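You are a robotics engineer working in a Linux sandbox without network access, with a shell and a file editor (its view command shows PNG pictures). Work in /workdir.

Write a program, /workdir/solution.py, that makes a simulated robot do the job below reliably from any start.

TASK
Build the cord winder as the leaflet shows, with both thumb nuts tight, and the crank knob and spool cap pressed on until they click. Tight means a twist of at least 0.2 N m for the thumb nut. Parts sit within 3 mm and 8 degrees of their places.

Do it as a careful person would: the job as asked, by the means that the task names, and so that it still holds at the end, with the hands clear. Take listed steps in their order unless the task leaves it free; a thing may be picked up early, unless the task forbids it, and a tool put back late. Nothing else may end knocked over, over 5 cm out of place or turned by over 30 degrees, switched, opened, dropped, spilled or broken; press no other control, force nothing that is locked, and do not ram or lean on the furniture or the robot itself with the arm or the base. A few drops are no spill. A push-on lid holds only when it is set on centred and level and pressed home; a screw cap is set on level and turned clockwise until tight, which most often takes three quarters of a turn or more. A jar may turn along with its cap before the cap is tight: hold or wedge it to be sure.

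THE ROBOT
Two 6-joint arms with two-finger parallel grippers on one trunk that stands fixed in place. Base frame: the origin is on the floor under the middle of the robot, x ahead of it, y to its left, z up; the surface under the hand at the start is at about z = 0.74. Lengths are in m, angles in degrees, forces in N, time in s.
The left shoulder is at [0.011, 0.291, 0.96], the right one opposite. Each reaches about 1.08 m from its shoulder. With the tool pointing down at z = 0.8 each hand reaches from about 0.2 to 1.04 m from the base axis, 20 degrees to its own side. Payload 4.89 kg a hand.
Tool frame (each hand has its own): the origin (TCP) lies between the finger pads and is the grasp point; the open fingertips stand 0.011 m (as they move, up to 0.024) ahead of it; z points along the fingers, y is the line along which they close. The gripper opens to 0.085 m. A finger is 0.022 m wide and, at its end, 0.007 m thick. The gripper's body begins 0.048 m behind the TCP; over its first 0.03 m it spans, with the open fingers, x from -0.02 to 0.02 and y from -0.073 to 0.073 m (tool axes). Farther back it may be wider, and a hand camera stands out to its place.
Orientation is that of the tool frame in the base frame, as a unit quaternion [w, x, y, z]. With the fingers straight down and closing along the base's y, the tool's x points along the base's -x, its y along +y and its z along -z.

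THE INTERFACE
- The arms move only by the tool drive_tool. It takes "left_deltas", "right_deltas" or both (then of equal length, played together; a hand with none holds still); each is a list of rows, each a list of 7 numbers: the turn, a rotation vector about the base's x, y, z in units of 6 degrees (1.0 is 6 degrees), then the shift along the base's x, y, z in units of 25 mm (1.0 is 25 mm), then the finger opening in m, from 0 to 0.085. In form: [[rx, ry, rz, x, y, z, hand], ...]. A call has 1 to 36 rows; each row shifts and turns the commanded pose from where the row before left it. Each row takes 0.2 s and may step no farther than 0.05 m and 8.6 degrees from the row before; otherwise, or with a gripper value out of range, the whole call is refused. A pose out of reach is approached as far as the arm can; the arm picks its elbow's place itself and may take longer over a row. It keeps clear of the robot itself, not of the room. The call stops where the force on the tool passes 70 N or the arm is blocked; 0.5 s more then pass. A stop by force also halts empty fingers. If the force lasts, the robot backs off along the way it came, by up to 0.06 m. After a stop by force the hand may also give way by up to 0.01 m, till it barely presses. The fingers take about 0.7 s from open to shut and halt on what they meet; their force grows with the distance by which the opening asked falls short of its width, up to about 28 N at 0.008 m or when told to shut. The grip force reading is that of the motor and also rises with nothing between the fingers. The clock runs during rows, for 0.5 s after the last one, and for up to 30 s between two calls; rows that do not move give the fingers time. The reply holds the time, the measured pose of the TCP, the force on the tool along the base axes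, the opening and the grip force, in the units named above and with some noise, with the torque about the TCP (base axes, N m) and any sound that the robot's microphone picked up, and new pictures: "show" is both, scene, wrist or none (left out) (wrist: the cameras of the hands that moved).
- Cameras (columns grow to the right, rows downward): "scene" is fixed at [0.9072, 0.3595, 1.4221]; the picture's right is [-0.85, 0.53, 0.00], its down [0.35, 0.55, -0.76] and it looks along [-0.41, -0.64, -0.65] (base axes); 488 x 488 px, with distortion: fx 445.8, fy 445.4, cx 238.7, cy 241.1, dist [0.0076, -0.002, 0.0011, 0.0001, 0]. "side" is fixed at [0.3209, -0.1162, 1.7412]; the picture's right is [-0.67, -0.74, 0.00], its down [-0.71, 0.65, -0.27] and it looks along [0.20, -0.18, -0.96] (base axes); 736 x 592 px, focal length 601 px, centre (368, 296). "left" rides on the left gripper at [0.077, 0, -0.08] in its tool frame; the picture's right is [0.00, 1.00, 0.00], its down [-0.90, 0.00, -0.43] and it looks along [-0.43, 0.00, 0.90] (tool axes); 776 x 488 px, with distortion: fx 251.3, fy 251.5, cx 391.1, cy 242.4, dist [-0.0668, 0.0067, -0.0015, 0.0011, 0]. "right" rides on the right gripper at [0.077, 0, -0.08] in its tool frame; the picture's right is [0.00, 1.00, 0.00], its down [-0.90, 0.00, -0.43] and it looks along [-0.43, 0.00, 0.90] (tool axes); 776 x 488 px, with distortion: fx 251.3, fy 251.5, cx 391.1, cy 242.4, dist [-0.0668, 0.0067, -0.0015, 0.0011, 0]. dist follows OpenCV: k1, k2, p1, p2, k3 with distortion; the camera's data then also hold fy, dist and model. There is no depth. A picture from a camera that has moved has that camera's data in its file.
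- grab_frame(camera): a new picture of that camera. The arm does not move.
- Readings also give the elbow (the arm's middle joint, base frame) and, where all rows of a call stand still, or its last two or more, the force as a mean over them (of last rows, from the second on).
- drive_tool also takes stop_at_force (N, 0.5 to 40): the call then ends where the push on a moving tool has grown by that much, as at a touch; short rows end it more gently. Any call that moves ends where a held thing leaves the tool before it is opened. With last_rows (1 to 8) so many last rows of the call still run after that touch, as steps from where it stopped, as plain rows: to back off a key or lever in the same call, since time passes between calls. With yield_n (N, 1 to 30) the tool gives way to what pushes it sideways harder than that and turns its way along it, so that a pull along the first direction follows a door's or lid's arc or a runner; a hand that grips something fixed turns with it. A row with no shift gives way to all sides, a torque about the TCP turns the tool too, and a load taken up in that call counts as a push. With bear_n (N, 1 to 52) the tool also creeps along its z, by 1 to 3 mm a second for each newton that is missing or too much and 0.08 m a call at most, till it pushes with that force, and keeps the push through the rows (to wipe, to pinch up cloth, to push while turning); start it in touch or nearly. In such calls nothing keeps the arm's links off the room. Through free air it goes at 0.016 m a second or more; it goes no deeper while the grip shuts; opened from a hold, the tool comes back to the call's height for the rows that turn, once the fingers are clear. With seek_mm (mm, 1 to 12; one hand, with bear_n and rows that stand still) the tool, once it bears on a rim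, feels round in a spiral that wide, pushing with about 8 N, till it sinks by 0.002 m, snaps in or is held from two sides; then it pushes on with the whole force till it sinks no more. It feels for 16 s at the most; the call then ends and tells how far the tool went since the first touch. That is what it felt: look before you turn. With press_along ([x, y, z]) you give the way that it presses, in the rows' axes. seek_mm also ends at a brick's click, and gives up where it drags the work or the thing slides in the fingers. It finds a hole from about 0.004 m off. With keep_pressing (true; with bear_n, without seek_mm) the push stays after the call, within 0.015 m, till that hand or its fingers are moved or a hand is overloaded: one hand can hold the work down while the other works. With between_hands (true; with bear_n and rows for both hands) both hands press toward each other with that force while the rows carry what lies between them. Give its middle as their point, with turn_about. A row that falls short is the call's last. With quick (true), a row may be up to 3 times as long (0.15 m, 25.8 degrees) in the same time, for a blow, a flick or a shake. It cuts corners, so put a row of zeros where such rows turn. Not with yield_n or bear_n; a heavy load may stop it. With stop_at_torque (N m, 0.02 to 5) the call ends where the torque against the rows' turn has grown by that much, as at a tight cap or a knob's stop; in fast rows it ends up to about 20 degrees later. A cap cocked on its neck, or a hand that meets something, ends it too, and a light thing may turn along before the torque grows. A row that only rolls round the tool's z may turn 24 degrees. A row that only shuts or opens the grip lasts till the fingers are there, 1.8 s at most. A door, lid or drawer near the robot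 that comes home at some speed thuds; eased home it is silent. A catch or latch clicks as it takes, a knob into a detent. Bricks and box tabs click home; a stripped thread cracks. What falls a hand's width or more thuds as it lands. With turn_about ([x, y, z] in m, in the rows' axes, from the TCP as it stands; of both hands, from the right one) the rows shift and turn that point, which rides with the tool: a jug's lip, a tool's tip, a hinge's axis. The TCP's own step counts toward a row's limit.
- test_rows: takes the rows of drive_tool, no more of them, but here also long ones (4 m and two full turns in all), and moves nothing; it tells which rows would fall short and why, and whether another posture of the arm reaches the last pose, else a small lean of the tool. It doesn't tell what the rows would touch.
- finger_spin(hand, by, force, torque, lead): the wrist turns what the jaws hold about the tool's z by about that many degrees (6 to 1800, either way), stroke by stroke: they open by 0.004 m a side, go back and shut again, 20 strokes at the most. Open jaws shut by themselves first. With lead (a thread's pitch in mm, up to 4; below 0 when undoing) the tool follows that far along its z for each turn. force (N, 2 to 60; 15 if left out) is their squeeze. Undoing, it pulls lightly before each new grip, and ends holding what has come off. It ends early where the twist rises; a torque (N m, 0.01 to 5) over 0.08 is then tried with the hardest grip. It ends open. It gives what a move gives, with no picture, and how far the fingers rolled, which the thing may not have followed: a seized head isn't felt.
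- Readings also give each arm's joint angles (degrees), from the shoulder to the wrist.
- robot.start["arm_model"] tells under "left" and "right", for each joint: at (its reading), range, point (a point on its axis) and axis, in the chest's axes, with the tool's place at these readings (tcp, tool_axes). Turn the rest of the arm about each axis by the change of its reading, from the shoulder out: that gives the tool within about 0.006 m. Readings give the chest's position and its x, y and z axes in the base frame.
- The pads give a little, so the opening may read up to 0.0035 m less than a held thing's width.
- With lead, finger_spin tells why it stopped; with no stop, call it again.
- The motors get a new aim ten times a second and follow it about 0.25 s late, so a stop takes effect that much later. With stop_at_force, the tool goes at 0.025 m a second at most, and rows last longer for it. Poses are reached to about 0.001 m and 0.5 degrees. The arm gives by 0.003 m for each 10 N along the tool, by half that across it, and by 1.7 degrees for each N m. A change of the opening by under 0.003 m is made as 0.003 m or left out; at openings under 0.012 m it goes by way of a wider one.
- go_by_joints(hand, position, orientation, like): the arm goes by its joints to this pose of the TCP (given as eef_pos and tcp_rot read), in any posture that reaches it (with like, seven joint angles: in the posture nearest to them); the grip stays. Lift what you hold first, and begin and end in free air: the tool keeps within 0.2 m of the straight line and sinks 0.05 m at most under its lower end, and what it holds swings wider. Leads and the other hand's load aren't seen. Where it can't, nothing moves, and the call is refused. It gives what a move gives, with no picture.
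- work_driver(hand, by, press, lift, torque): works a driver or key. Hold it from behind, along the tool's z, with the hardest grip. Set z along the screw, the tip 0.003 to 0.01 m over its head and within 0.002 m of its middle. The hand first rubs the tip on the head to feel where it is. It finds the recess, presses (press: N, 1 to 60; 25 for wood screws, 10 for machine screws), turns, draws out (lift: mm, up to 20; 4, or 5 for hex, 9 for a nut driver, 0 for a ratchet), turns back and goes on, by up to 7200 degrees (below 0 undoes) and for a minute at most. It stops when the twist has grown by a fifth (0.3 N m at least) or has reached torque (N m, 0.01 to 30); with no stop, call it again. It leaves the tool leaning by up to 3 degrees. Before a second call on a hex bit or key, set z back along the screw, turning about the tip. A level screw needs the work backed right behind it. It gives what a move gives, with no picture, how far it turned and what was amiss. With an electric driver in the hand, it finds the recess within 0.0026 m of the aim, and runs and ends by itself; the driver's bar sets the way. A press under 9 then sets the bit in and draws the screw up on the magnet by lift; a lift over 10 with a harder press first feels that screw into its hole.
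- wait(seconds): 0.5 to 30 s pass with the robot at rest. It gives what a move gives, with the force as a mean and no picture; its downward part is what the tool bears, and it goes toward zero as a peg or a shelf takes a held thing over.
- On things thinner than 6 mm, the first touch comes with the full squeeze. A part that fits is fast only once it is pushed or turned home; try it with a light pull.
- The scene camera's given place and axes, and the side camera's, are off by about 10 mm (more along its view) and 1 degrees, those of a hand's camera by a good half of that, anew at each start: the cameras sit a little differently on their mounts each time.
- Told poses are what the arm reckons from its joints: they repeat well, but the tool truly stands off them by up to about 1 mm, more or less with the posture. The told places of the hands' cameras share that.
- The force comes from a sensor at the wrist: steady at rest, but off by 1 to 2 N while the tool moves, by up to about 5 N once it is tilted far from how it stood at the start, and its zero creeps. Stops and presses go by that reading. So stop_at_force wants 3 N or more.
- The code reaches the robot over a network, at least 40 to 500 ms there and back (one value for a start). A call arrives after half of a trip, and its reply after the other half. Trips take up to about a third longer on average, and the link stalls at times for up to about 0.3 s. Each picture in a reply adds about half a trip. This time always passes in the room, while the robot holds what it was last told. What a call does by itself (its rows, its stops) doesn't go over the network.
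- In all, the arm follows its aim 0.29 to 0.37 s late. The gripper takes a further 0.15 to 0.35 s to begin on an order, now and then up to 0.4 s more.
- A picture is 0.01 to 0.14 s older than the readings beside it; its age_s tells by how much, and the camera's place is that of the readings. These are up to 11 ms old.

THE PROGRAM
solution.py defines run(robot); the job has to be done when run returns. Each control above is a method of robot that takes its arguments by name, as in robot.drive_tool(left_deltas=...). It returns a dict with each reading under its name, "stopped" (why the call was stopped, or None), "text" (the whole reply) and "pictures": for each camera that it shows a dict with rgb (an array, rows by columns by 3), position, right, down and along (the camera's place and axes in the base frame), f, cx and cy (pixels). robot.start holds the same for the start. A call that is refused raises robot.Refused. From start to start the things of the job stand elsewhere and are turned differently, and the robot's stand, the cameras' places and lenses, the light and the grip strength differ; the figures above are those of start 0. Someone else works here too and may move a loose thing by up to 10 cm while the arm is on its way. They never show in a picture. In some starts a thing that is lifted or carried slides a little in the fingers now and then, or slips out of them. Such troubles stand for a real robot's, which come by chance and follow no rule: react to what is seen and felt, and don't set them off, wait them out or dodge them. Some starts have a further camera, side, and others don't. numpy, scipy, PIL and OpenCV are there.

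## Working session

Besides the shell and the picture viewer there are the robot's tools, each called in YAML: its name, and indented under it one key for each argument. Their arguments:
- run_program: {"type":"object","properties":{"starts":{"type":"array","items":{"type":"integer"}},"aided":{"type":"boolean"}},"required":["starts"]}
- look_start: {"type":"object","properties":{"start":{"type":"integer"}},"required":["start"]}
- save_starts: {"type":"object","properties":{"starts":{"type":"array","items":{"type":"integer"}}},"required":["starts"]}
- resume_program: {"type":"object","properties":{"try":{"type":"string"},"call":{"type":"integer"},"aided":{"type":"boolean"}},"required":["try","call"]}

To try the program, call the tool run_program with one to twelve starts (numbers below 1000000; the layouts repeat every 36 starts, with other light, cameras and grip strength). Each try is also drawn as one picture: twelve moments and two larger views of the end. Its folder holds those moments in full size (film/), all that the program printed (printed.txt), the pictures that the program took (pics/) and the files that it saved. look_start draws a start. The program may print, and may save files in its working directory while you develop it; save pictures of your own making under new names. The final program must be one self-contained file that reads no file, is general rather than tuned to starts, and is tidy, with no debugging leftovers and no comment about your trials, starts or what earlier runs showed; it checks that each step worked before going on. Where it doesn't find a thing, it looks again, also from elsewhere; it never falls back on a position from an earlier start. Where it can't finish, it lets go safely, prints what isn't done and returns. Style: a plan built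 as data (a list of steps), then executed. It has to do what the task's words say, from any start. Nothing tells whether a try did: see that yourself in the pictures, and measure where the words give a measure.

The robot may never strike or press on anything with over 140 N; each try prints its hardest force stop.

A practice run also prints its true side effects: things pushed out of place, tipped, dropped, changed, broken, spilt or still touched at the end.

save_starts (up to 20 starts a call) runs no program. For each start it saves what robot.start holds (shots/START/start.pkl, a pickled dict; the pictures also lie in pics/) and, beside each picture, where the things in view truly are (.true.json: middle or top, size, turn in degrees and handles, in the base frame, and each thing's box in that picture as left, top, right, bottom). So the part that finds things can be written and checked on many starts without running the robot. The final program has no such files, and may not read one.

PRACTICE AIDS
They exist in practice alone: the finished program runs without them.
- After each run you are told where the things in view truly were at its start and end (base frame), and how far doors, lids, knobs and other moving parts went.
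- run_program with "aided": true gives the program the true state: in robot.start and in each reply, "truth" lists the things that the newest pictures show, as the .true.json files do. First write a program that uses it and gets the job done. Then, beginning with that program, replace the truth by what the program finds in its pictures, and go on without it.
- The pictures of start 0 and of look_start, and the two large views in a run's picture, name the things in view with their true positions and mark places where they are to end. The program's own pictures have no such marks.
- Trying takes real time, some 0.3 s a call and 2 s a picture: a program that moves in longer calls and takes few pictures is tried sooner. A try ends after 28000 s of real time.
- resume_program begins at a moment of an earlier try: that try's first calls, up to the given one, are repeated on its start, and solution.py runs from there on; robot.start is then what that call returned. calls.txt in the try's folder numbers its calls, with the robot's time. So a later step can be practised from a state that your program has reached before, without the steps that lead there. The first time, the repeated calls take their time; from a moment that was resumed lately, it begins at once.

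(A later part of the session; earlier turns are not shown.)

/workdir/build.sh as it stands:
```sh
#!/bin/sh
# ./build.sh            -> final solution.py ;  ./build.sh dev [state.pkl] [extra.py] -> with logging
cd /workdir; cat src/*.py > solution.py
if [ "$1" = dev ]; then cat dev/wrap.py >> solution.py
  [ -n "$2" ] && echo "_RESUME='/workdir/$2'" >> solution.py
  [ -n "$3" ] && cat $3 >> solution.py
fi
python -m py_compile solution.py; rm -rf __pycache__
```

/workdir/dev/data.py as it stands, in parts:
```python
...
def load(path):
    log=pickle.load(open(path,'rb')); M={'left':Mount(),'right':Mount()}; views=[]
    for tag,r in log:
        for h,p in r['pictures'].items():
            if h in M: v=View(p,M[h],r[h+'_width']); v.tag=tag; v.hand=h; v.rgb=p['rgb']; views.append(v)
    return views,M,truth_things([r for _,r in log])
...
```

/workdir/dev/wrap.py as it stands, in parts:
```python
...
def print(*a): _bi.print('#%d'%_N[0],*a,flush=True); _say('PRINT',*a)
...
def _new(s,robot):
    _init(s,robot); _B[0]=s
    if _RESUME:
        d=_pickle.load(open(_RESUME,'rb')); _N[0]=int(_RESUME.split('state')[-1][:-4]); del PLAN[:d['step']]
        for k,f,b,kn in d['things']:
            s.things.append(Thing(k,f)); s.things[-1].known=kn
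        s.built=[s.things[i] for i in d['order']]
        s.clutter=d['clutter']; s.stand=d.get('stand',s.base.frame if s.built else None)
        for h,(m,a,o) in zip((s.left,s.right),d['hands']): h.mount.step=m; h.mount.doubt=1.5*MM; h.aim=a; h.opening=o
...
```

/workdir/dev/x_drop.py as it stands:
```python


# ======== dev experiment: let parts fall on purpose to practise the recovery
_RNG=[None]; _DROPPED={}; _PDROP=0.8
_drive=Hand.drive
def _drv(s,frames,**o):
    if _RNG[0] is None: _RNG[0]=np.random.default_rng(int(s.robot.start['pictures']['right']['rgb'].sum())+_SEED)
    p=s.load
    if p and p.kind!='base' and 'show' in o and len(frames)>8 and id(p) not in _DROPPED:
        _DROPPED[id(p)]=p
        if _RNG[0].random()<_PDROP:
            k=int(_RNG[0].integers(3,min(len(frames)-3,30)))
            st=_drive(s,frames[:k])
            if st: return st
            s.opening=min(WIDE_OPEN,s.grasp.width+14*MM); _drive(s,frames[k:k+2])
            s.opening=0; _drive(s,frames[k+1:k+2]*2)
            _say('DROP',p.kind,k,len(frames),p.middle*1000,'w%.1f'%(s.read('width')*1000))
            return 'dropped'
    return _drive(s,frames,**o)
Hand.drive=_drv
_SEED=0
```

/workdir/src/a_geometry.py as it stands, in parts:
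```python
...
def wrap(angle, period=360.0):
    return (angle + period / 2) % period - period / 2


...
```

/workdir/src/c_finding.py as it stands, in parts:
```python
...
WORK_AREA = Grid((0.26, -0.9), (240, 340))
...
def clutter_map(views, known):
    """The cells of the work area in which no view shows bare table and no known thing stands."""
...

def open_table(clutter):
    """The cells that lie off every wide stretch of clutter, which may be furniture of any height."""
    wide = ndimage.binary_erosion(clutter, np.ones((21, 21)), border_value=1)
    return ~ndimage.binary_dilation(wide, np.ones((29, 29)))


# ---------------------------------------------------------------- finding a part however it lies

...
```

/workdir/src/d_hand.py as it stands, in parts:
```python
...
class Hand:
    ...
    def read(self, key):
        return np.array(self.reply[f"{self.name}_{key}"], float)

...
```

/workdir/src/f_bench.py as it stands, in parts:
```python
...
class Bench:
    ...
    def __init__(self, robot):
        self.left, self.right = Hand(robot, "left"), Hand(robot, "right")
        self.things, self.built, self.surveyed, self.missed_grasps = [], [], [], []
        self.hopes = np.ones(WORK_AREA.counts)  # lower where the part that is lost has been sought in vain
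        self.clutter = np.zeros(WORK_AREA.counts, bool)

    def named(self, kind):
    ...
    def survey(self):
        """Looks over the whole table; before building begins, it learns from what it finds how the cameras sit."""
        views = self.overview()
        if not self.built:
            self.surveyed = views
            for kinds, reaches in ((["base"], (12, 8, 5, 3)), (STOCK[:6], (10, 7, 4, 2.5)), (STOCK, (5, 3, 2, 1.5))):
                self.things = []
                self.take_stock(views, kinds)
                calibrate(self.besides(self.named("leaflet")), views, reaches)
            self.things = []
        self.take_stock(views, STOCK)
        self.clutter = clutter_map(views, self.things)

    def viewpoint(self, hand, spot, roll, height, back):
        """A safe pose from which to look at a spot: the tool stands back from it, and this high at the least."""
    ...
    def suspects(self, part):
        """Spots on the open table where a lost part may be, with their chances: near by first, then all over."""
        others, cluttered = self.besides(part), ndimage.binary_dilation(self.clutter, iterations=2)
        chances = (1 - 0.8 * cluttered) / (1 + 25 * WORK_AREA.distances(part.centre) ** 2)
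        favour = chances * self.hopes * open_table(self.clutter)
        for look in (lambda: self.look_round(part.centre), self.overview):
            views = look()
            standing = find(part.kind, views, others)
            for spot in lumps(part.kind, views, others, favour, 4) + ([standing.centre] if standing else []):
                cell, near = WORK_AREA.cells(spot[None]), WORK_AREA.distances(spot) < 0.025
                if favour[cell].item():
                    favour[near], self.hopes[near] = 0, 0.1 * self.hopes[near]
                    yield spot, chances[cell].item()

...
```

View /workdir/t.png

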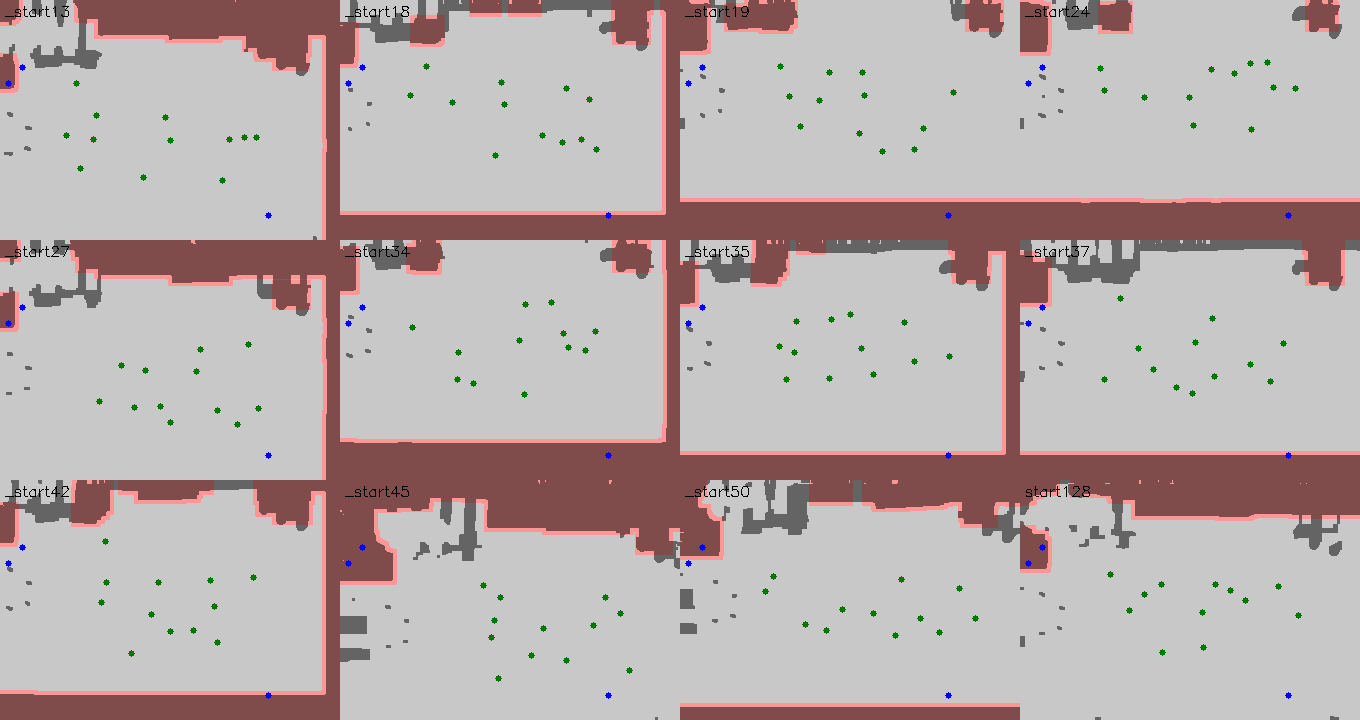

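```bash
cd /workdir && python - <<'EOF'
p='/workdir/src/f_bench.py'; s=open(p).read()
s=s.replace('''        self.clutter = np.zeros(WORK_AREA.counts, bool)
''','''        self.clutter, self.open_table = np.zeros(WORK_AREA.counts, bool), np.ones(WORK_AREA.counts, bool)
''')
s=s.replace('''        self.clutter = clutter_map(views, self.things)
''','''        self.clutter = clutter_map(views, self.things)
        self.open_table = ~wide_stretches(self.clutter)
''')
s=s.replace("favour = chances * self.hopes * open_table(self.clutter)","favour = chances * self.hopes * self.open_table")
open(p,'w').write(s)
p='/workdir/src/c_finding.py'; s=open(p).read()
old=s[s.index('def open_table('):s.index('# ---------------------------------------------------------------- finding a part however')]
new='''def wide_stretches(clutter):
    """The cells in and beside wide stretches of clutter, where furniture of any height may stand."""
    return ndimage.binary_dilation(ndimage.binary_erosion(clutter, np.ones((21, 21)), border_value=1), np.ones((29, 29)))


'''
new=new.replace('''    return ndimage.binary_dilation(ndimage.binary_erosion(clutter, np.ones((21, 21)), border_value=1), np.ones((29, 29)))
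''','''    cores = ndimage.binary_erosion(clutter, np.ones((21, 21)), border_value=1)
    return ndimage.binary_dilation(cores, np.ones((29, 29)))
''')
s=s.replace(old,new)
open(p,'w').write(s)
p='/workdir/dev/wrap.py'; s=open(p).read()
s=s.replace("s.clutter=d['clutter'];","s.clutter=d['clutter']; s.open_table=~wide_stretches(s.clutter);")
open(p,'w').write(s)
EOF
export OMP_NUM_THREADS=1 OPENBLAS_NUM_THREADS=1
time (python dev/sv_collect.py 037_start148 037_start150 037_start151 037_start147 036_start145 & python dev/sv_collect.py 031_start139 031_start133 036_start141 036_start142 038_start128; wait); python - <<'EOF'
import pickle,glob,numpy as np
for f in sorted(glob.glob('/workdir/dev/sv/03*.pkl')):
    d=pickle.load(open(f,'rb'));q=[]
    for k in sorted({r['kind'] for r in d['rec']}):
        m=lambda r:r['score']*r['agr']**2
        t=sorted(m(r) for r in d['rec'] if r['kind']==k and r['d']<.006);F=[m(r) for r in d['rec'] if r['kind']==k and r['d']>.03];n=1+(k=='thumb nut')
        q.append((round((t[-n] if len(t)>=n else 0)/max(F+[1e-3]),1),k,round(t[-n] if len(t)>=n else 0,2)))
    print(f[-16:],sorted(q)[:3])
EOF
```

```text
031_start139 13 []
037_start148 13 []
037_start150 13 []
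031_start133 13 []
036_start141 13 []
037_start151 13 []
036_start142 13 []
037_start147 13 []
038_start128 13 []
036_start145 13 []
031_start133.pkl [(np.float64(2.9), 'crank knob', np.float64(0.48)), (np.float64(3.8), 'cord guide', np.float64(0.3)), (np.float64(3.8), 'thumb nut', np.float64(0.25))]
031_start139.pkl [(np.float64(2.7), 'thumb nut', np.float64(0.26)), (np.float64(2.8), 'crank knob', np.float64(0.53)), (np.float64(5.4), 'crank', np.float64(0.34))]
036_start141.pkl [(np.float64(4.0), 'crank knob', np.float64(0.56)), (np.float64(4.0), 'thumb nut', np.float64(0.24)), (np.float64(8.9), 'crank', np.float64(0.38))]
036_start142.pkl [(np.float64(3.0), 'crank knob', np.float64(0.52)), (np.float64(3.3), 'thumb nut', np.float64(0.23)), (np.float64(4.5), 'crank', np.float64(0.34))]
036_start145.pkl [(np.float64(4.2), 'thumb nut', np.float64(0.27)), (np.float64(4.3), 'crank knob', np.float64(0.6)), (np.float64(4.8), 'crank', np.float64(0.37))]
037_start147.pkl [(np.float64(2.3), 'cord guide', np.float64(0.26)), (np.float64(2.5), 'crank knob', np.float64(0.47)), (np.float64(4.0), 'crank', np.float64(0.24))]
037_start148.pkl [(np.float64(3.0), 'crank knob', np.float64(0.46)), (np.float64(3.3), 'crank', np.float64(0.28)), (np.float64(4.0), 'thumb nut', np.float64(0.24))]
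037_start150.pkl [(np.float64(2.5), 'thumb nut', np.float64(0.18)), (np.float64(2.7), 'crank knob', np.float64(0.45)), (np.float64(5.8), 'crank', np.float64(0.29))]
037_start151.pkl [(np.float64(2.6), 'thumb nut', np.float64(0.17)), (np.float64(2.9), 'crank knob', np.float64(0.61)), (np.float64(5.2), 'crank', np.float64(0.38))]
038_start128.pkl [(np.float64(2.9), 'thumb nut', np.float64(0.14)), (np.float64(3.4), 'crank knob', np.float64(0.44)), (np.float64(4.3), 'cord guide', np.float64(0.24))]
real	4m29.227s
user	8m50.074s
sys	0m1.185s
```

```bash
cd /workdir && sed 's/_PDROP=0.8/_PDROP=0.25/' dev/x_drop.py > dev/x_drop25.py && ./build.sh dev "" dev/x_drop25.py && awk 'length>120' src/*.py | wc -l
```

```text
0
```

run_program:
  starts: [148,150,128,139,145]
  aided: true

```text
start 148: the program ran to its end; ended at 972 s after 320 calls; force stops 0; side effects: none; picture: runs/039_start148/film.png
truly, at the start (base frame, m): winder base middle [0.795, -0.272, 0.764], turned 64.0 degrees; large gear middle [0.789, 0.112, 0.758], turned 168.0 degrees; idler gear middle [0.949, 0.145, 0.745], turned -9.0 degrees; spindle gear middle [0.67, 0.025, 0.778], turned -30.0 degrees; gear bridge middle [0.518, -0.451, 0.745], turned 56.0 degrees; crank middle [0.706, -0.552, 0.755], turned 142.0 degrees; empty spool middle [0.917, -0.482, 0.76], turned -48.0 degrees; cord guide middle [0.849, -0.621, 0.766], turned -143.0 degrees; thumb nut middle [0.609, -0.095, 0.747], turned 2.0 degrees; thumb nut middle [0.796, -0.036, 0.747], turned -101.0 degrees; crank knob middle [0.624, -0.313, 0.754], turned -148.0 degrees; spool cap middle [0.63, -0.358, 0.747], turned -23.0 degrees; blue lock plunger middle [0.675, 0.345, 0.756], turned -108.0 degrees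; yellow lock plunger middle [0.755, 0.34, 0.756], turned -75.0 degrees
truly, at the end (base frame, m): winder base middle [0.795, -0.272, 0.764], turned 64.0 degrees; large gear middle [0.775, -0.315, 0.774], turned -116.0 degrees; idler gear middle [0.795, -0.273, 0.76], turned -17.0 degrees; spindle gear middle [0.81, -0.243, 0.793], turned -56.0 degrees; gear bridge middle [0.789, -0.288, 0.772], turned 64.0 degrees; crank middle [0.768, -0.33, 0.794], turned -114.0 degrees; empty spool middle [0.81, -0.243, 0.799], turned -58.0 degrees; cord guide middle [0.846, -0.169, 0.78], turned -116.0 degrees; thumb nut middle [0.747, -0.372, 0.784], turned 47.0 degrees; thumb nut middle [0.829, -0.203, 0.784], turned -119.0 degrees; crank knob middle [0.76, -0.349, 0.806], turned -152.0 degrees; spool cap middle [0.81, -0.243, 0.828], turned -2.0 degrees; green lock plunger middle [0.655, 0.415, 0.756], turned -84.0 degrees
#258 Setback: the spool cap slipped from the fingers.
#285 Setback: the cord guide is not where it was.
#318 The cord winder is built.

start 150: the program ran to its end; ended at 1132 s after 345 calls; force stops 0; side effects: none; picture: runs/039_start150/film.png
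truly, at the start (base frame, m): winder base middle [0.81, -0.176, 0.764], turned -77.0 degrees; large gear middle [0.728, 0.053, 0.758], turned 106.0 degrees; idler gear middle [0.615, -0.221, 0.745], turned -110.0 degrees; spindle gear middle [0.975, 0.037, 0.778], turned -126.0 degrees; gear bridge middle [0.683, -0.145, 0.745], turned -92.0 degrees; crank middle [0.831, -0.553, 0.755], turned -123.0 degrees; empty spool middle [0.57, -0.412, 0.76], turned 135.0 degrees; cord guide middle [0.619, -0.316, 0.766], turned -83.0 degrees; thumb nut middle [0.526, -0.066, 0.747], turned 38.0 degrees; thumb nut middle [0.808, 0.035, 0.747], turned -88.0 degrees; crank knob middle [0.82, -0.381, 0.754], turned 54.0 degrees; spool cap middle [0.715, -0.398, 0.747], turned -176.0 degrees; blue lock plunger middle [0.725, 0.345, 0.756], turned -108.0 degrees; green lock plunger middle [0.705, 0.415, 0.756], turned -84.0 degrees; yellow lock plunger middle [0.805, 0.34, 0.756], turned -75.0 degrees; white lock plunger middle [0.785, 0.415, 0.756], turned -80.0 degrees
truly, at the end (base frame, m): winder base middle [0.81, -0.176, 0.764], turned -77.0 degrees; large gear middle [0.8, -0.131, 0.774], turned 103.0 degrees; idler gear middle [0.81, -0.176, 0.76], turned -32.0 degrees; spindle gear middle [0.818, -0.207, 0.793], turned -77.0 degrees; gear bridge middle [0.807, -0.16, 0.772], turned -77.0 degrees; crank middle [0.797, -0.114, 0.794], turned 100.0 degrees; empty spool middle [0.818, -0.207, 0.799], turned 43.0 degrees; cord guide middle [0.836, -0.288, 0.78], turned -77.0 degrees; thumb nut middle [0.785, -0.068, 0.784], turned 78.0 degrees; thumb nut middle [0.827, -0.251, 0.784], turned -42.0 degrees; crank knob middle [0.793, -0.094, 0.806], turned 80.0 degrees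; spool cap middle [0.818, -0.207, 0.828], turned -156.0 degrees; mug middle [0.03, -0.75, 0.907], turned 110.0 degrees
#27 Setback: the large gear slipped from the fingers.
#264 Setback: the crank knob slipped from the fingers.
#343 The cord winder is built.

start 128: the program ran to its end; ended at 1714 s after 467 calls; force stops 0; side effects: none; picture: runs/039_start128/film.png
truly, at the start (base frame, m): winder base middle [0.69, -0.27, 0.764], turned -90.0 degrees; large gear middle [0.842, 0.097, 0.758], turned 85.0 degrees; idler gear middle [0.53, -0.109, 0.745], turned 93.0 degrees; spindle gear middle [0.762, -0.037, 0.778], turned -55.0 degrees; gear bridge middle [0.551, -0.275, 0.745], turned 122.0 degrees; crank middle [0.792, -0.575, 0.755], turned -42.0 degrees; empty spool middle [0.8, -0.32, 0.76], turned 115.0 degrees; cord guide middle [0.676, -0.652, 0.766], turned -30.0 degrees; thumb nut middle [0.802, -0.104, 0.747], turned 113.0 degrees; thumb nut middle [0.698, 0.02, 0.747], turned -14.0 degrees; crank knob middle [0.776, -0.382, 0.754], turned 74.0 degrees; spool cap middle [0.739, -0.443, 0.747], turned -75.0 degrees; blue lock plunger middle [0.625, 0.295, 0.756], turned -108.0 degrees; yellow lock plunger middle [0.705, 0.29, 0.756], turned -75.0 degrees; green lock plunger middle [0.605, 0.365, 0.756], turned -84.0 degrees; white lock plunger middle [0.685, 0.365, 0.756], turned -80.0 degrees
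truly, at the end (base frame, m): winder base middle [0.69, -0.27, 0.764], turned -90.0 degrees; large gear middle [0.69, -0.223, 0.774], turned -34.0 degrees; idler gear middle [0.69, -0.27, 0.76], turned 117.0 degrees; spindle gear middle [0.69, -0.302, 0.793], turned -89.0 degrees; gear bridge middle [0.69, -0.252, 0.772], turned -90.0 degrees; crank middle [0.691, -0.206, 0.794], turned 88.0 degrees; empty spool middle [0.69, -0.302, 0.799], turned 151.0 degrees; cord guide middle [0.69, -0.385, 0.78], turned -90.0 degrees; thumb nut middle [0.69, -0.347, 0.784], turned 144.0 degrees; thumb nut middle [0.69, -0.159, 0.784], turned 4.0 degrees; crank knob middle [0.691, -0.186, 0.806], turned -164.0 degrees; spool cap middle [0.69, -0.302, 0.828], turned -65.0 degrees; nest plate middle [0.578, 0.555, 0.747], turned -92.0 degrees; green lock plunger middle [0.605, 0.365, 0.756], turned -84.0 degrees
#47 Setback: the spindle gear is not where it was.
#114 Setback: the thumb nut slipped from the fingers.
#350 Setback: the crank knob slipped from the fingers.
#465 The cord winder is built.

start 139: the program ran to its end; ended at 793 s after 281 calls; force stops 0; side effects: none; picture: runs/039_start139/film.png
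truly, at the start (base frame, m): winder base middle [0.797, -0.204, 0.764], turned -85.0 degrees; large gear middle [0.906, -0.098, 0.758], turned -111.0 degrees; idler gear middle [0.658, -0.115, 0.745], turned -32.0 degrees; spindle gear middle [0.61, 0.025, 0.778], turned 107.0 degrees; gear bridge middle [0.616, -0.344, 0.745], turned 145.0 degrees; crank middle [0.898, -0.195, 0.755], turned 33.0 degrees; empty spool middle [0.674, -0.211, 0.76], turned -67.0 degrees; cord guide middle [0.733, -0.499, 0.766], turned -95.0 degrees; thumb nut middle [0.904, -0.03, 0.747], turned -104.0 degrees; thumb nut middle [0.783, 0.115, 0.747], turned -70.0 degrees; crank knob middle [0.828, -0.393, 0.754], turned 179.0 degrees; spool cap middle [0.878, -0.464, 0.747], turned 56.0 degrees; blue lock plunger middle [0.725, 0.345, 0.756], turned -108.0 degrees; green lock plunger middle [0.705, 0.415, 0.756], turned -84.0 degrees; yellow lock plunger middle [0.805, 0.34, 0.756], turned -75.0 degrees; white lock plunger middle [0.785, 0.415, 0.756], turned -80.0 degrees
truly, at the end (base frame, m): winder base middle [0.797, -0.205, 0.764], turned -86.0 degrees; large gear middle [0.793, -0.158, 0.774], turned -30.0 degrees; idler gear middle [0.796, -0.205, 0.76], turned -23.0 degrees; spindle gear middle [0.799, -0.237, 0.793], turned 95.0 degrees; gear bridge middle [0.796, -0.188, 0.772], turned -86.0 degrees; crank middle [0.792, -0.141, 0.794], turned 93.0 degrees; empty spool middle [0.8, -0.237, 0.799], turned -25.0 degrees; cord guide middle [0.805, -0.32, 0.78], turned -86.0 degrees; thumb nut middle [0.803, -0.282, 0.784], turned -59.0 degrees; thumb nut middle [0.788, -0.094, 0.784], turned -25.0 degrees; crank knob middle [0.791, -0.121, 0.806], turned -172.0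 degrees; spool cap middle [0.799, -0.237, 0.828], turned 32.0 degrees; mug middle [0.03, -0.75, 0.907], turned 110.0 degrees; nest plate middle [0.678, 0.605, 0.747], turned -92.0 degrees
#279 The cord winder is built.

start 145: the program ran to its end; ended at 1026 s after 347 calls; force stops 0; side effects: none; picture: runs/039_start145/film.png
truly, at the start (base frame, m): winder base middle [0.808, -0.241, 0.764], turned 93.0 degrees; large gear middle [0.987, 0.057, 0.758], turned -38.0 degrees; idler gear middle [0.702, -0.074, 0.745], turned 84.0 degrees; spindle gear middle [0.63, -0.165, 0.778], turned 109.0 degrees; gear bridge middle [0.605, -0.229, 0.745], turned -4.0 degrees; crank middle [0.653, -0.543, 0.755], turned -11.0 degrees; empty spool middle [0.906, -0.312, 0.76], turned 154.0 degrees; cord guide middle [0.723, -0.463, 0.766], turned -154.0 degrees; thumb nut middle [0.785, -0.013, 0.747], turned -48.0 degrees; thumb nut middle [0.66, 0.122, 0.747], turned 104.0 degrees; crank knob middle [0.806, -0.593, 0.754], turned -104.0 degrees; spool cap middle [0.672, -0.32, 0.747], turned -12.0 degrees; blue lock plunger middle [0.725, 0.295, 0.756], turned -108.0 degrees; yellow lock plunger middle [0.805, 0.29, 0.756], turned -75.0 degrees; green lock plunger middle [0.705, 0.365, 0.756], turned -84.0 degrees
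truly, at the end (base frame, m): winder base middle [0.806, -0.242, 0.764], turned 94.0 degrees; large gear middle [0.808, -0.289, 0.774], turned 37.0 degrees; idler gear middle [0.805, -0.242, 0.76], turned -95.0 degrees; spindle gear middle [0.804, -0.21, 0.793], turned 93.0 degrees; gear bridge middle [0.806, -0.259, 0.772], turned 94.0 degrees; crank middle [0.81, -0.306, 0.794], turned -85.0 degrees; empty spool middle [0.804, -0.21, 0.799], turned 92.0 degrees; cord guide middle [0.798, -0.127, 0.78], turned 93.0 degrees; thumb nut middle [0.801, -0.165, 0.784], turned 37.0 degrees; thumb nut middle [0.813, -0.353, 0.784], turned 132.0 degrees; crank knob middle [0.811, -0.326, 0.806], turned -81.0 degrees; spool cap middle [0.804, -0.21, 0.828], turned 4.0 degrees; nest plate middle [0.678, 0.555, 0.747], turned -92.0 degrees
#145 Setback: the thumb nut slipped from the fingers.
#304 Setback: the cord guide slipped from the fingers.
#345 The cord winder is built.
```

```bash
cd /workdir && ./build.sh && wc -l solution.py && python -c "import ast;ast.parse(open('solution.py').read())" && grep -n -i -E "dev|debug|pickle|open\(|truth|start [0-9]" solution.py | head -30; awk 'length>120' solution.py | wc -l; cat build.sh
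```

```text
1897 solution.py
0
#!/bin/sh
# ./build.sh            -> final solution.py ;  ./build.sh dev [state.pkl] [extra.py] -> with logging
cd /workdir; cat src/*.py > solution.py
if [ "$1" = dev ]; then cat dev/wrap.py >> solution.py
  [ -n "$2" ] && echo "_RESUME='/workdir/$2'" >> solution.py
  [ -n "$3" ] && cat $3 >> solution.py
fi
python -m py_compile solution.py; rm -rf __pycache__
```

```bash
cd /workdir && cat dev/check_end.py; grep -n -i -E "lost|hunt|search|fail|not " runs/039_start128/dev.log | head -40
```

```text
"""usage: python dev/check_end.py < text with 'start N' and 'truly, at the end' lines"""
import re, sys, numpy as np
want={'large gear':(-47,0,774),'idler gear':(-.4,0,760),'spindle gear':(32.1,0,793),'gear bridge':(-17,0,772),'crank':(-64,0,793.5),
'empty spool':(32.1,0,799),'cord guide':(115,0,780),'crank knob':(-84,0,806),'spool cap':(32.1,0,828)}
for line in sys.stdin:
    if ':' not in line: continue
    s,rest=line.split(':',1)
    items=re.findall(r'([a-z ]+?) middle \[([^\]]+)\], turned (-?[\d.]+)',rest)
    T=[(n.strip(),np.array(eval(p)),float(t)) for n,p,t in items]
    b=[t for t in T if t[0]=='winder base'][0]
    a=np.radians(b[2]);R=np.array([[np.cos(a),np.sin(a)],[-np.sin(a),np.cos(a)]])
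    out=[];turns=[]
    for n,p,t in T:
        L=np.r_[R@(p[:2]-b[1][:2]),p[2]]*1000
        if n=='thumb nut': w=(-111,0,784) if L[0]<0 else (77,0,784)
        elif n in want: w=want[n]
        else: continue
        out.append(f'{n.split()[0] if n!="crank knob" and n!="spool cap" else n.split()[1]}:{np.linalg.norm(L-w):.1f}')
        if n in('gear bridge','crank','cord guide'): turns.append((t-b[2]+90)%180-90)
    print(s,len(out),' '.join(out),'| turns',turns)
38:#47 t178 PRINT Setback: the spindle gear is not where it was.
```

run_program:
  starts: [152,153,154,155,156,157]

```text
start 152: the program ran to its end; ended at 824 s after 283 calls; force stops 0; side effects: none; picture: runs/040_start152/film.png
truly, at the start (base frame, m): winder base middle [0.666, -0.33, 0.764], turned -78.0 degrees; large gear middle [0.876, 0.001, 0.758], turned 49.0 degrees; idler gear middle [0.675, -0.131, 0.745], turned -149.0 degrees; spindle gear middle [0.601, 0.046, 0.778], turned 169.0 degrees; gear bridge middle [0.532, -0.287, 0.745], turned -88.0 degrees; crank middle [0.463, -0.51, 0.755], turned 111.0 degrees; empty spool middle [0.699, -0.729, 0.76], turned 153.0 degrees; cord guide middle [0.65, -0.652, 0.766], turned -167.0 degrees; thumb nut middle [0.777, -0.29, 0.747], turned 58.0 degrees; thumb nut middle [0.756, -0.156, 0.747], turned 155.0 degrees; crank knob middle [0.534, -0.433, 0.754], turned -44.0 degrees; spool cap middle [0.804, -0.641, 0.747], turned 8.0 degrees; blue lock plunger middle [0.625, 0.245, 0.756], turned -108.0 degrees; yellow lock plunger middle [0.705, 0.24, 0.756], turned -75.0 degrees; green lock plunger middle [0.605, 0.315, 0.756], turned -84.0 degrees
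truly, at the end (base frame, m): winder base middle [0.666, -0.33, 0.764], turned -78.0 degrees; large gear middle [0.657, -0.283, 0.774], turned 102.0 degrees; idler gear middle [0.666, -0.329, 0.76], turned -177.0 degrees; spindle gear middle [0.673, -0.361, 0.793], turned 102.0 degrees; gear bridge middle [0.663, -0.313, 0.772], turned -78.0 degrees; crank middle [0.654, -0.267, 0.794], turned 101.0 degrees; empty spool middle [0.673, -0.361, 0.799], turned 162.0 degrees; cord guide middle [0.69, -0.442, 0.78], turned 102.0 degrees; thumb nut middle [0.644, -0.221, 0.784], turned -91.0 degrees; thumb nut middle [0.682, -0.405, 0.784], turned 16.0 degrees; crank knob middle [0.65, -0.247, 0.806], turned 20.0 degrees; spool cap middle [0.673, -0.361, 0.828], turned 28.0 degrees; nest plate middle [0.578, 0.505, 0.747], turned -92.0 degrees; green lock plunger middle [0.605, 0.315, 0.756], turned -84.0 degrees
Setback: the large gear is not where it was.
The cord winder is built.

start 153: the program ran to its end; ended at 945 s after 292 calls; force stops 0; side effects: none; picture: runs/040_start153/film.png
truly, at the start (base frame, m): winder base middle [0.625, -0.355, 0.764], turned -101.0 degrees; large gear middle [0.427, -0.176, 0.758], turned -120.0 degrees; idler gear middle [0.656, -0.16, 0.745], turned 0.0 degrees; spindle gear middle [0.749, -0.181, 0.778], turned 179.0 degrees; gear bridge middle [0.496, -0.447, 0.745], turned 91.0 degrees; crank middle [0.685, -0.664, 0.755], turned 151.0 degrees; empty spool middle [0.458, -0.7, 0.76], turned 176.0 degrees; cord guide middle [0.749, -0.603, 0.766], turned 23.0 degrees; thumb nut middle [0.797, -0.113, 0.747], turned -114.0 degrees; thumb nut middle [0.589, -0.146, 0.747], turned -147.0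 degrees; crank knob middle [0.517, -0.308, 0.754], turned 154.0 degrees; spool cap middle [0.64, -0.555, 0.747], turned 59.0 degrees; blue lock plunger middle [0.575, 0.195, 0.756], turned -108.0 degrees; yellow lock plunger middle [0.655, 0.19, 0.756], turned -75.0 degrees
truly, at the end (base frame, m): winder base middle [0.624, -0.356, 0.764], turned -101.0 degrees; large gear middle [0.634, -0.309, 0.774], turned -44.0 degrees; idler gear middle [0.625, -0.356, 0.76], turned -39.0 degrees; spindle gear middle [0.618, -0.387, 0.793], turned -164.0 degrees; gear bridge middle [0.627, -0.338, 0.772], turned -101.0 degrees; crank middle [0.637, -0.293, 0.794], turned 78.0 degrees; empty spool middle [0.618, -0.387, 0.799], turned -164.0 degrees; cord guide middle [0.601, -0.468, 0.78], turned 77.0 degrees; thumb nut middle [0.609, -0.431, 0.784], turned -97.0 degrees; thumb nut middle [0.646, -0.247, 0.784], turned 70.0 degrees; crank knob middle [0.641, -0.273, 0.806], turned 166.0 degrees; spool cap middle [0.618, -0.387, 0.828], turned 64.0 degrees; nest plate middle [0.528, 0.455, 0.747], turned -92.0 degrees; green lock plunger middle [0.555, 0.265, 0.756], turned -84.0 degrees
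Setback: the spool is not where it was.
The cord winder is built.

start 154: the program ran to its end; ended at 1017 s after 307 calls; force stops 0; side effects: none; picture: runs/040_start154/film.png
truly, at the start (base frame, m): winder base middle [0.69, -0.22, 0.764], turned -90.0 degrees; large gear middle [0.671, -0.013, 0.758], turned -90.0 degrees; idler gear middle [0.804, -0.126, 0.745], turned -159.0 degrees; spindle gear middle [0.671, 0.179, 0.778], turned -176.0 degrees; gear bridge middle [0.494, -0.229, 0.745], turned -173.0 degrees; crank middle [0.552, -0.424, 0.755], turned -151.0 degrees; empty spool middle [0.784, -0.294, 0.76], turned 100.0 degrees; cord guide middle [0.487, -0.319, 0.766], turned 43.0 degrees; thumb nut middle [0.704, 0.095, 0.747], turned -59.0 degrees; thumb nut middle [0.583, -0.161, 0.747], turned 166.0 degrees; crank knob middle [0.736, -0.429, 0.754], turned 110.0 degrees; spool cap middle [0.714, -0.543, 0.747], turned 96.0 degrees; blue lock plunger middle [0.625, 0.345, 0.756], turned -108.0 degrees; yellow lock plunger middle [0.705, 0.34, 0.756], turned -75.0 degrees; green lock plunger middle [0.605, 0.415, 0.756], turned -84.0 degrees; white lock plunger middle [0.685, 0.415, 0.756], turned -80.0 degrees
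truly, at the end (base frame, m): winder base middle [0.69, -0.22, 0.764], turned -90.0 degrees; large gear middle [0.69, -0.173, 0.774], turned -91.0 degrees; idler gear middle [0.689, -0.22, 0.76], turned -26.0 degrees; spindle gear middle [0.69, -0.252, 0.793], turned -149.0 degrees; gear bridge middle [0.69, -0.203, 0.772], turned -90.0 degrees; crank middle [0.69, -0.156, 0.793], turned 88.0 degrees; empty spool middle [0.69, -0.252, 0.799], turned 33.0 degrees; cord guide middle [0.689, -0.335, 0.78], turned 89.0 degrees; thumb nut middle [0.689, -0.297, 0.784], turned -52.0 degrees; thumb nut middle [0.69, -0.109, 0.784], turned -126.0 degrees; crank knob middle [0.691, -0.136, 0.806], turned 125.0 degrees; spool cap middle [0.69, -0.252, 0.828], turned 123.0 degrees; nest plate middle [0.578, 0.605, 0.747], turned -92.0 degrees; green lock plunger middle [0.605, 0.415, 0.756], turned -84.0 degrees; blue lock plunger middle [0.625, 0.345, 0.756], turned -108.0 degrees; white lock plunger middle [0.685, 0.415, 0.756], turned -80.0 degrees
Setback: the large gear is not where it was.
Setback: the idler gear slipped from the fingers.
The cord winder is built.

start 155: the program ran to its end; ended at 907 s after 278 calls; force stops 0; side effects: none; picture: runs/040_start155/film.png
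truly, at the start (base frame, m): winder base middle [0.761, -0.305, 0.764], turned -108.0 degrees; large gear middle [0.526, -0.118, 0.758], turned 14.0 degrees; idler gear middle [0.768, -0.009, 0.745], turned 134.0 degrees; spindle gear middle [0.71, 0.097, 0.778], turned 63.0 degrees; gear bridge middle [0.552, -0.254, 0.745], turned 178.0 degrees; crank middle [0.48, -0.463, 0.755], turned 31.0 degrees; empty spool middle [0.822, -0.532, 0.76], turned -57.0 degrees; cord guide middle [0.607, -0.381, 0.766], turned 98.0 degrees; thumb nut middle [0.63, -0.189, 0.747], turned 143.0 degrees; thumb nut middle [0.758, -0.088, 0.747], turned 76.0 degrees; crank knob middle [0.448, -0.326, 0.754], turned -76.0 degrees; spool cap middle [0.709, -0.651, 0.747], turned 130.0 degrees; blue lock plunger middle [0.625, 0.295, 0.756], turned -108.0 degrees; yellow lock plunger middle [0.705, 0.29, 0.756], turned -75.0 degrees; green lock plunger middle [0.605, 0.365, 0.756], turned -84.0 degrees; white lock plunger middle [0.685, 0.365, 0.756], turned -80.0 degrees
truly, at the end (base frame, m): winder base middle [0.76, -0.305, 0.764], turned -108.0 degrees; large gear middle [0.774, -0.261, 0.774], turned -109.0 degrees; idler gear middle [0.76, -0.305, 0.76], turned 99.0 degrees; spindle gear middle [0.75, -0.336, 0.793], turned 71.0 degrees; gear bridge middle [0.764, -0.289, 0.772], turned -108.0 degrees; crank middle [0.78, -0.244, 0.793], turned 71.0 degrees; empty spool middle [0.749, -0.336, 0.799], turned -49.0 degrees; cord guide middle [0.724, -0.414, 0.78], turned 71.0 degrees; thumb nut middle [0.795, -0.2, 0.784], turned -150.0 degrees; thumb nut middle [0.736, -0.378, 0.784], turned 75.0 degrees; crank knob middle [0.786, -0.225, 0.806], turned -62.0 degrees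; spool cap middle [0.75, -0.336, 0.828], turned 152.0 degrees; nest plate middle [0.578, 0.555, 0.747], turned -92.0 degrees; green lock plunger middle [0.605, 0.365, 0.756], turned -84.0 degrees
Setback: the spindle gear is not where it was.
The cord winder is built.

start 156: the program ran to its end; ended at 859 s after 282 calls; force stops 0; side effects: none; picture: runs/040_start156/film.png
truly, at the start (base frame, m): winder base middle [0.702, -0.225, 0.764], turned -84.0 degrees; large gear middle [0.58, 0.187, 0.758], turned -143.0 degrees; idler gear middle [0.768, 0.088, 0.745], turned -99.0 degrees; spindle gear middle [0.725, 0.0, 0.778], turned 123.0 degrees; gear bridge middle [0.487, -0.134, 0.745], turned 89.0 degrees; crank middle [0.61, -0.455, 0.755], turned 62.0 degrees; empty spool middle [0.81, -0.274, 0.76], turned 62.0 degrees; cord guide middle [0.695, -0.469, 0.766], turned -16.0 degrees; thumb nut middle [0.683, 0.071, 0.747], turned -109.0 degrees; thumb nut middle [0.554, -0.099, 0.747], turned 153.0 degrees; crank knob middle [0.581, -0.375, 0.754], turned 136.0 degrees; spool cap middle [0.498, -0.401, 0.747], turned -176.0 degrees; blue lock plunger middle [0.625, 0.345, 0.756], turned -108.0 degrees; leaflet middle [0.962, -0.241, 0.873], turned -90.0 degrees; yellow lock plunger middle [0.705, 0.34, 0.756], turned -75.0 degrees; green lock plunger middle [0.605, 0.415, 0.756], turned -84.0 degrees
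truly, at the end (base frame, m): winder base middle [0.701, -0.225, 0.764], turned -84.0 degrees; large gear middle [0.696, -0.179, 0.774], turned 153.0 degrees; idler gear middle [0.701, -0.225, 0.76], turned -92.0 degrees; spindle gear middle [0.705, -0.257, 0.793], turned 95.0 degrees; gear bridge middle [0.699, -0.208, 0.772], turned -84.0 degrees; crank middle [0.694, -0.162, 0.794], turned 96.0 degrees; empty spool middle [0.705, -0.257, 0.799], turned 92.0 degrees; cord guide middle [0.714, -0.339, 0.78], turned -85.0 degrees; thumb nut middle [0.71, -0.302, 0.784], turned -87.0 degrees; thumb nut middle [0.689, -0.115, 0.784], turned -6.0 degrees; crank knob middle [0.692, -0.142, 0.806], turned 153.0 degrees; spool cap middle [0.705, -0.257, 0.828], turned -163.0 degrees; nest plate middle [0.578, 0.605, 0.747], turned -92.0 degrees; green lock plunger middle [0.605, 0.415, 0.756], turned -84.0 degrees; blue lock plunger middle [0.625, 0.345, 0.756], turned -108.0 degrees; white lock plunger middle [0.685, 0.415, 0.756], turned -80.0 degrees
Setback: the idler gear is not where it was.
The cord winder is built.

start 157: the program ran to its end; ended at 900 s after 300 calls; force stops 0; side effects: none; picture: runs/040_start157/film.png
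truly, at the start (base frame, m): winder base middle [0.75, -0.201, 0.764], turned -87.0 degrees; large gear middle [0.662, 0.084, 0.758], turned 79.0 degrees; idler gear middle [0.759, 0.072, 0.745], turned 102.0 degrees; spindle gear middle [0.546, 0.139, 0.778], turned -10.0 degrees; gear bridge middle [0.508, -0.115, 0.745], turned -28.0 degrees; crank middle [0.658, -0.221, 0.755], turned -99.0 degrees; empty spool middle [0.497, -0.432, 0.76], turned -61.0 degrees; cord guide middle [0.669, -0.517, 0.766], turned -95.0 degrees; thumb nut middle [0.676, 0.195, 0.747], turned 21.0 degrees; thumb nut middle [0.884, 0.152, 0.747], turned -150.0 degrees; crank knob middle [0.663, -0.459, 0.754], turned 87.0 degrees; spool cap middle [0.669, -0.565, 0.747], turned 164.0 degrees; blue lock plunger middle [0.625, 0.345, 0.756], turned -108.0 degrees; yellow lock plunger middle [0.705, 0.34, 0.756], turned -75.0 degrees; leaflet middle [0.949, -0.293, 0.873], turned -89.0 degrees; green lock plunger middle [0.605, 0.415, 0.756], turned -84.0 degrees
truly, at the end (base frame, m): winder base middle [0.75, -0.201, 0.764], turned -87.0 degrees; large gear middle [0.748, -0.155, 0.774], turned -30.0 degrees; idler gear middle [0.751, -0.201, 0.76], turned 66.0 degrees; spindle gear middle [0.752, -0.234, 0.793], turned -25.0 degrees; gear bridge middle [0.75, -0.184, 0.772], turned -87.0 degrees; crank middle [0.748, -0.138, 0.794], turned 91.0 degrees; empty spool middle [0.753, -0.234, 0.799], turned -25.0 degrees; cord guide middle [0.756, -0.316, 0.78], turned -89.0 degrees; thumb nut middle [0.745, -0.09, 0.784], turned -136.0 degrees; thumb nut middle [0.754, -0.278, 0.784], turned 67.0 degrees; crank knob middle [0.748, -0.118, 0.806], turned 119.0 degrees; spool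 cap middle [0.752, -0.234, 0.828], turned 160.0 degrees; nest plate middle [0.578, 0.605, 0.747], turned -92.0 degrees; green lock plunger middle [0.605, 0.415, 0.756], turned -84.0 degrees; blue lock plunger middle [0.625, 0.345, 0.756], turned -108.0 degrees; white lock plunger middle [0.685, 0.415, 0.756], turned -80.0 degrees
Setback: the crank knob is not where it was.
The cord winder is built.
```

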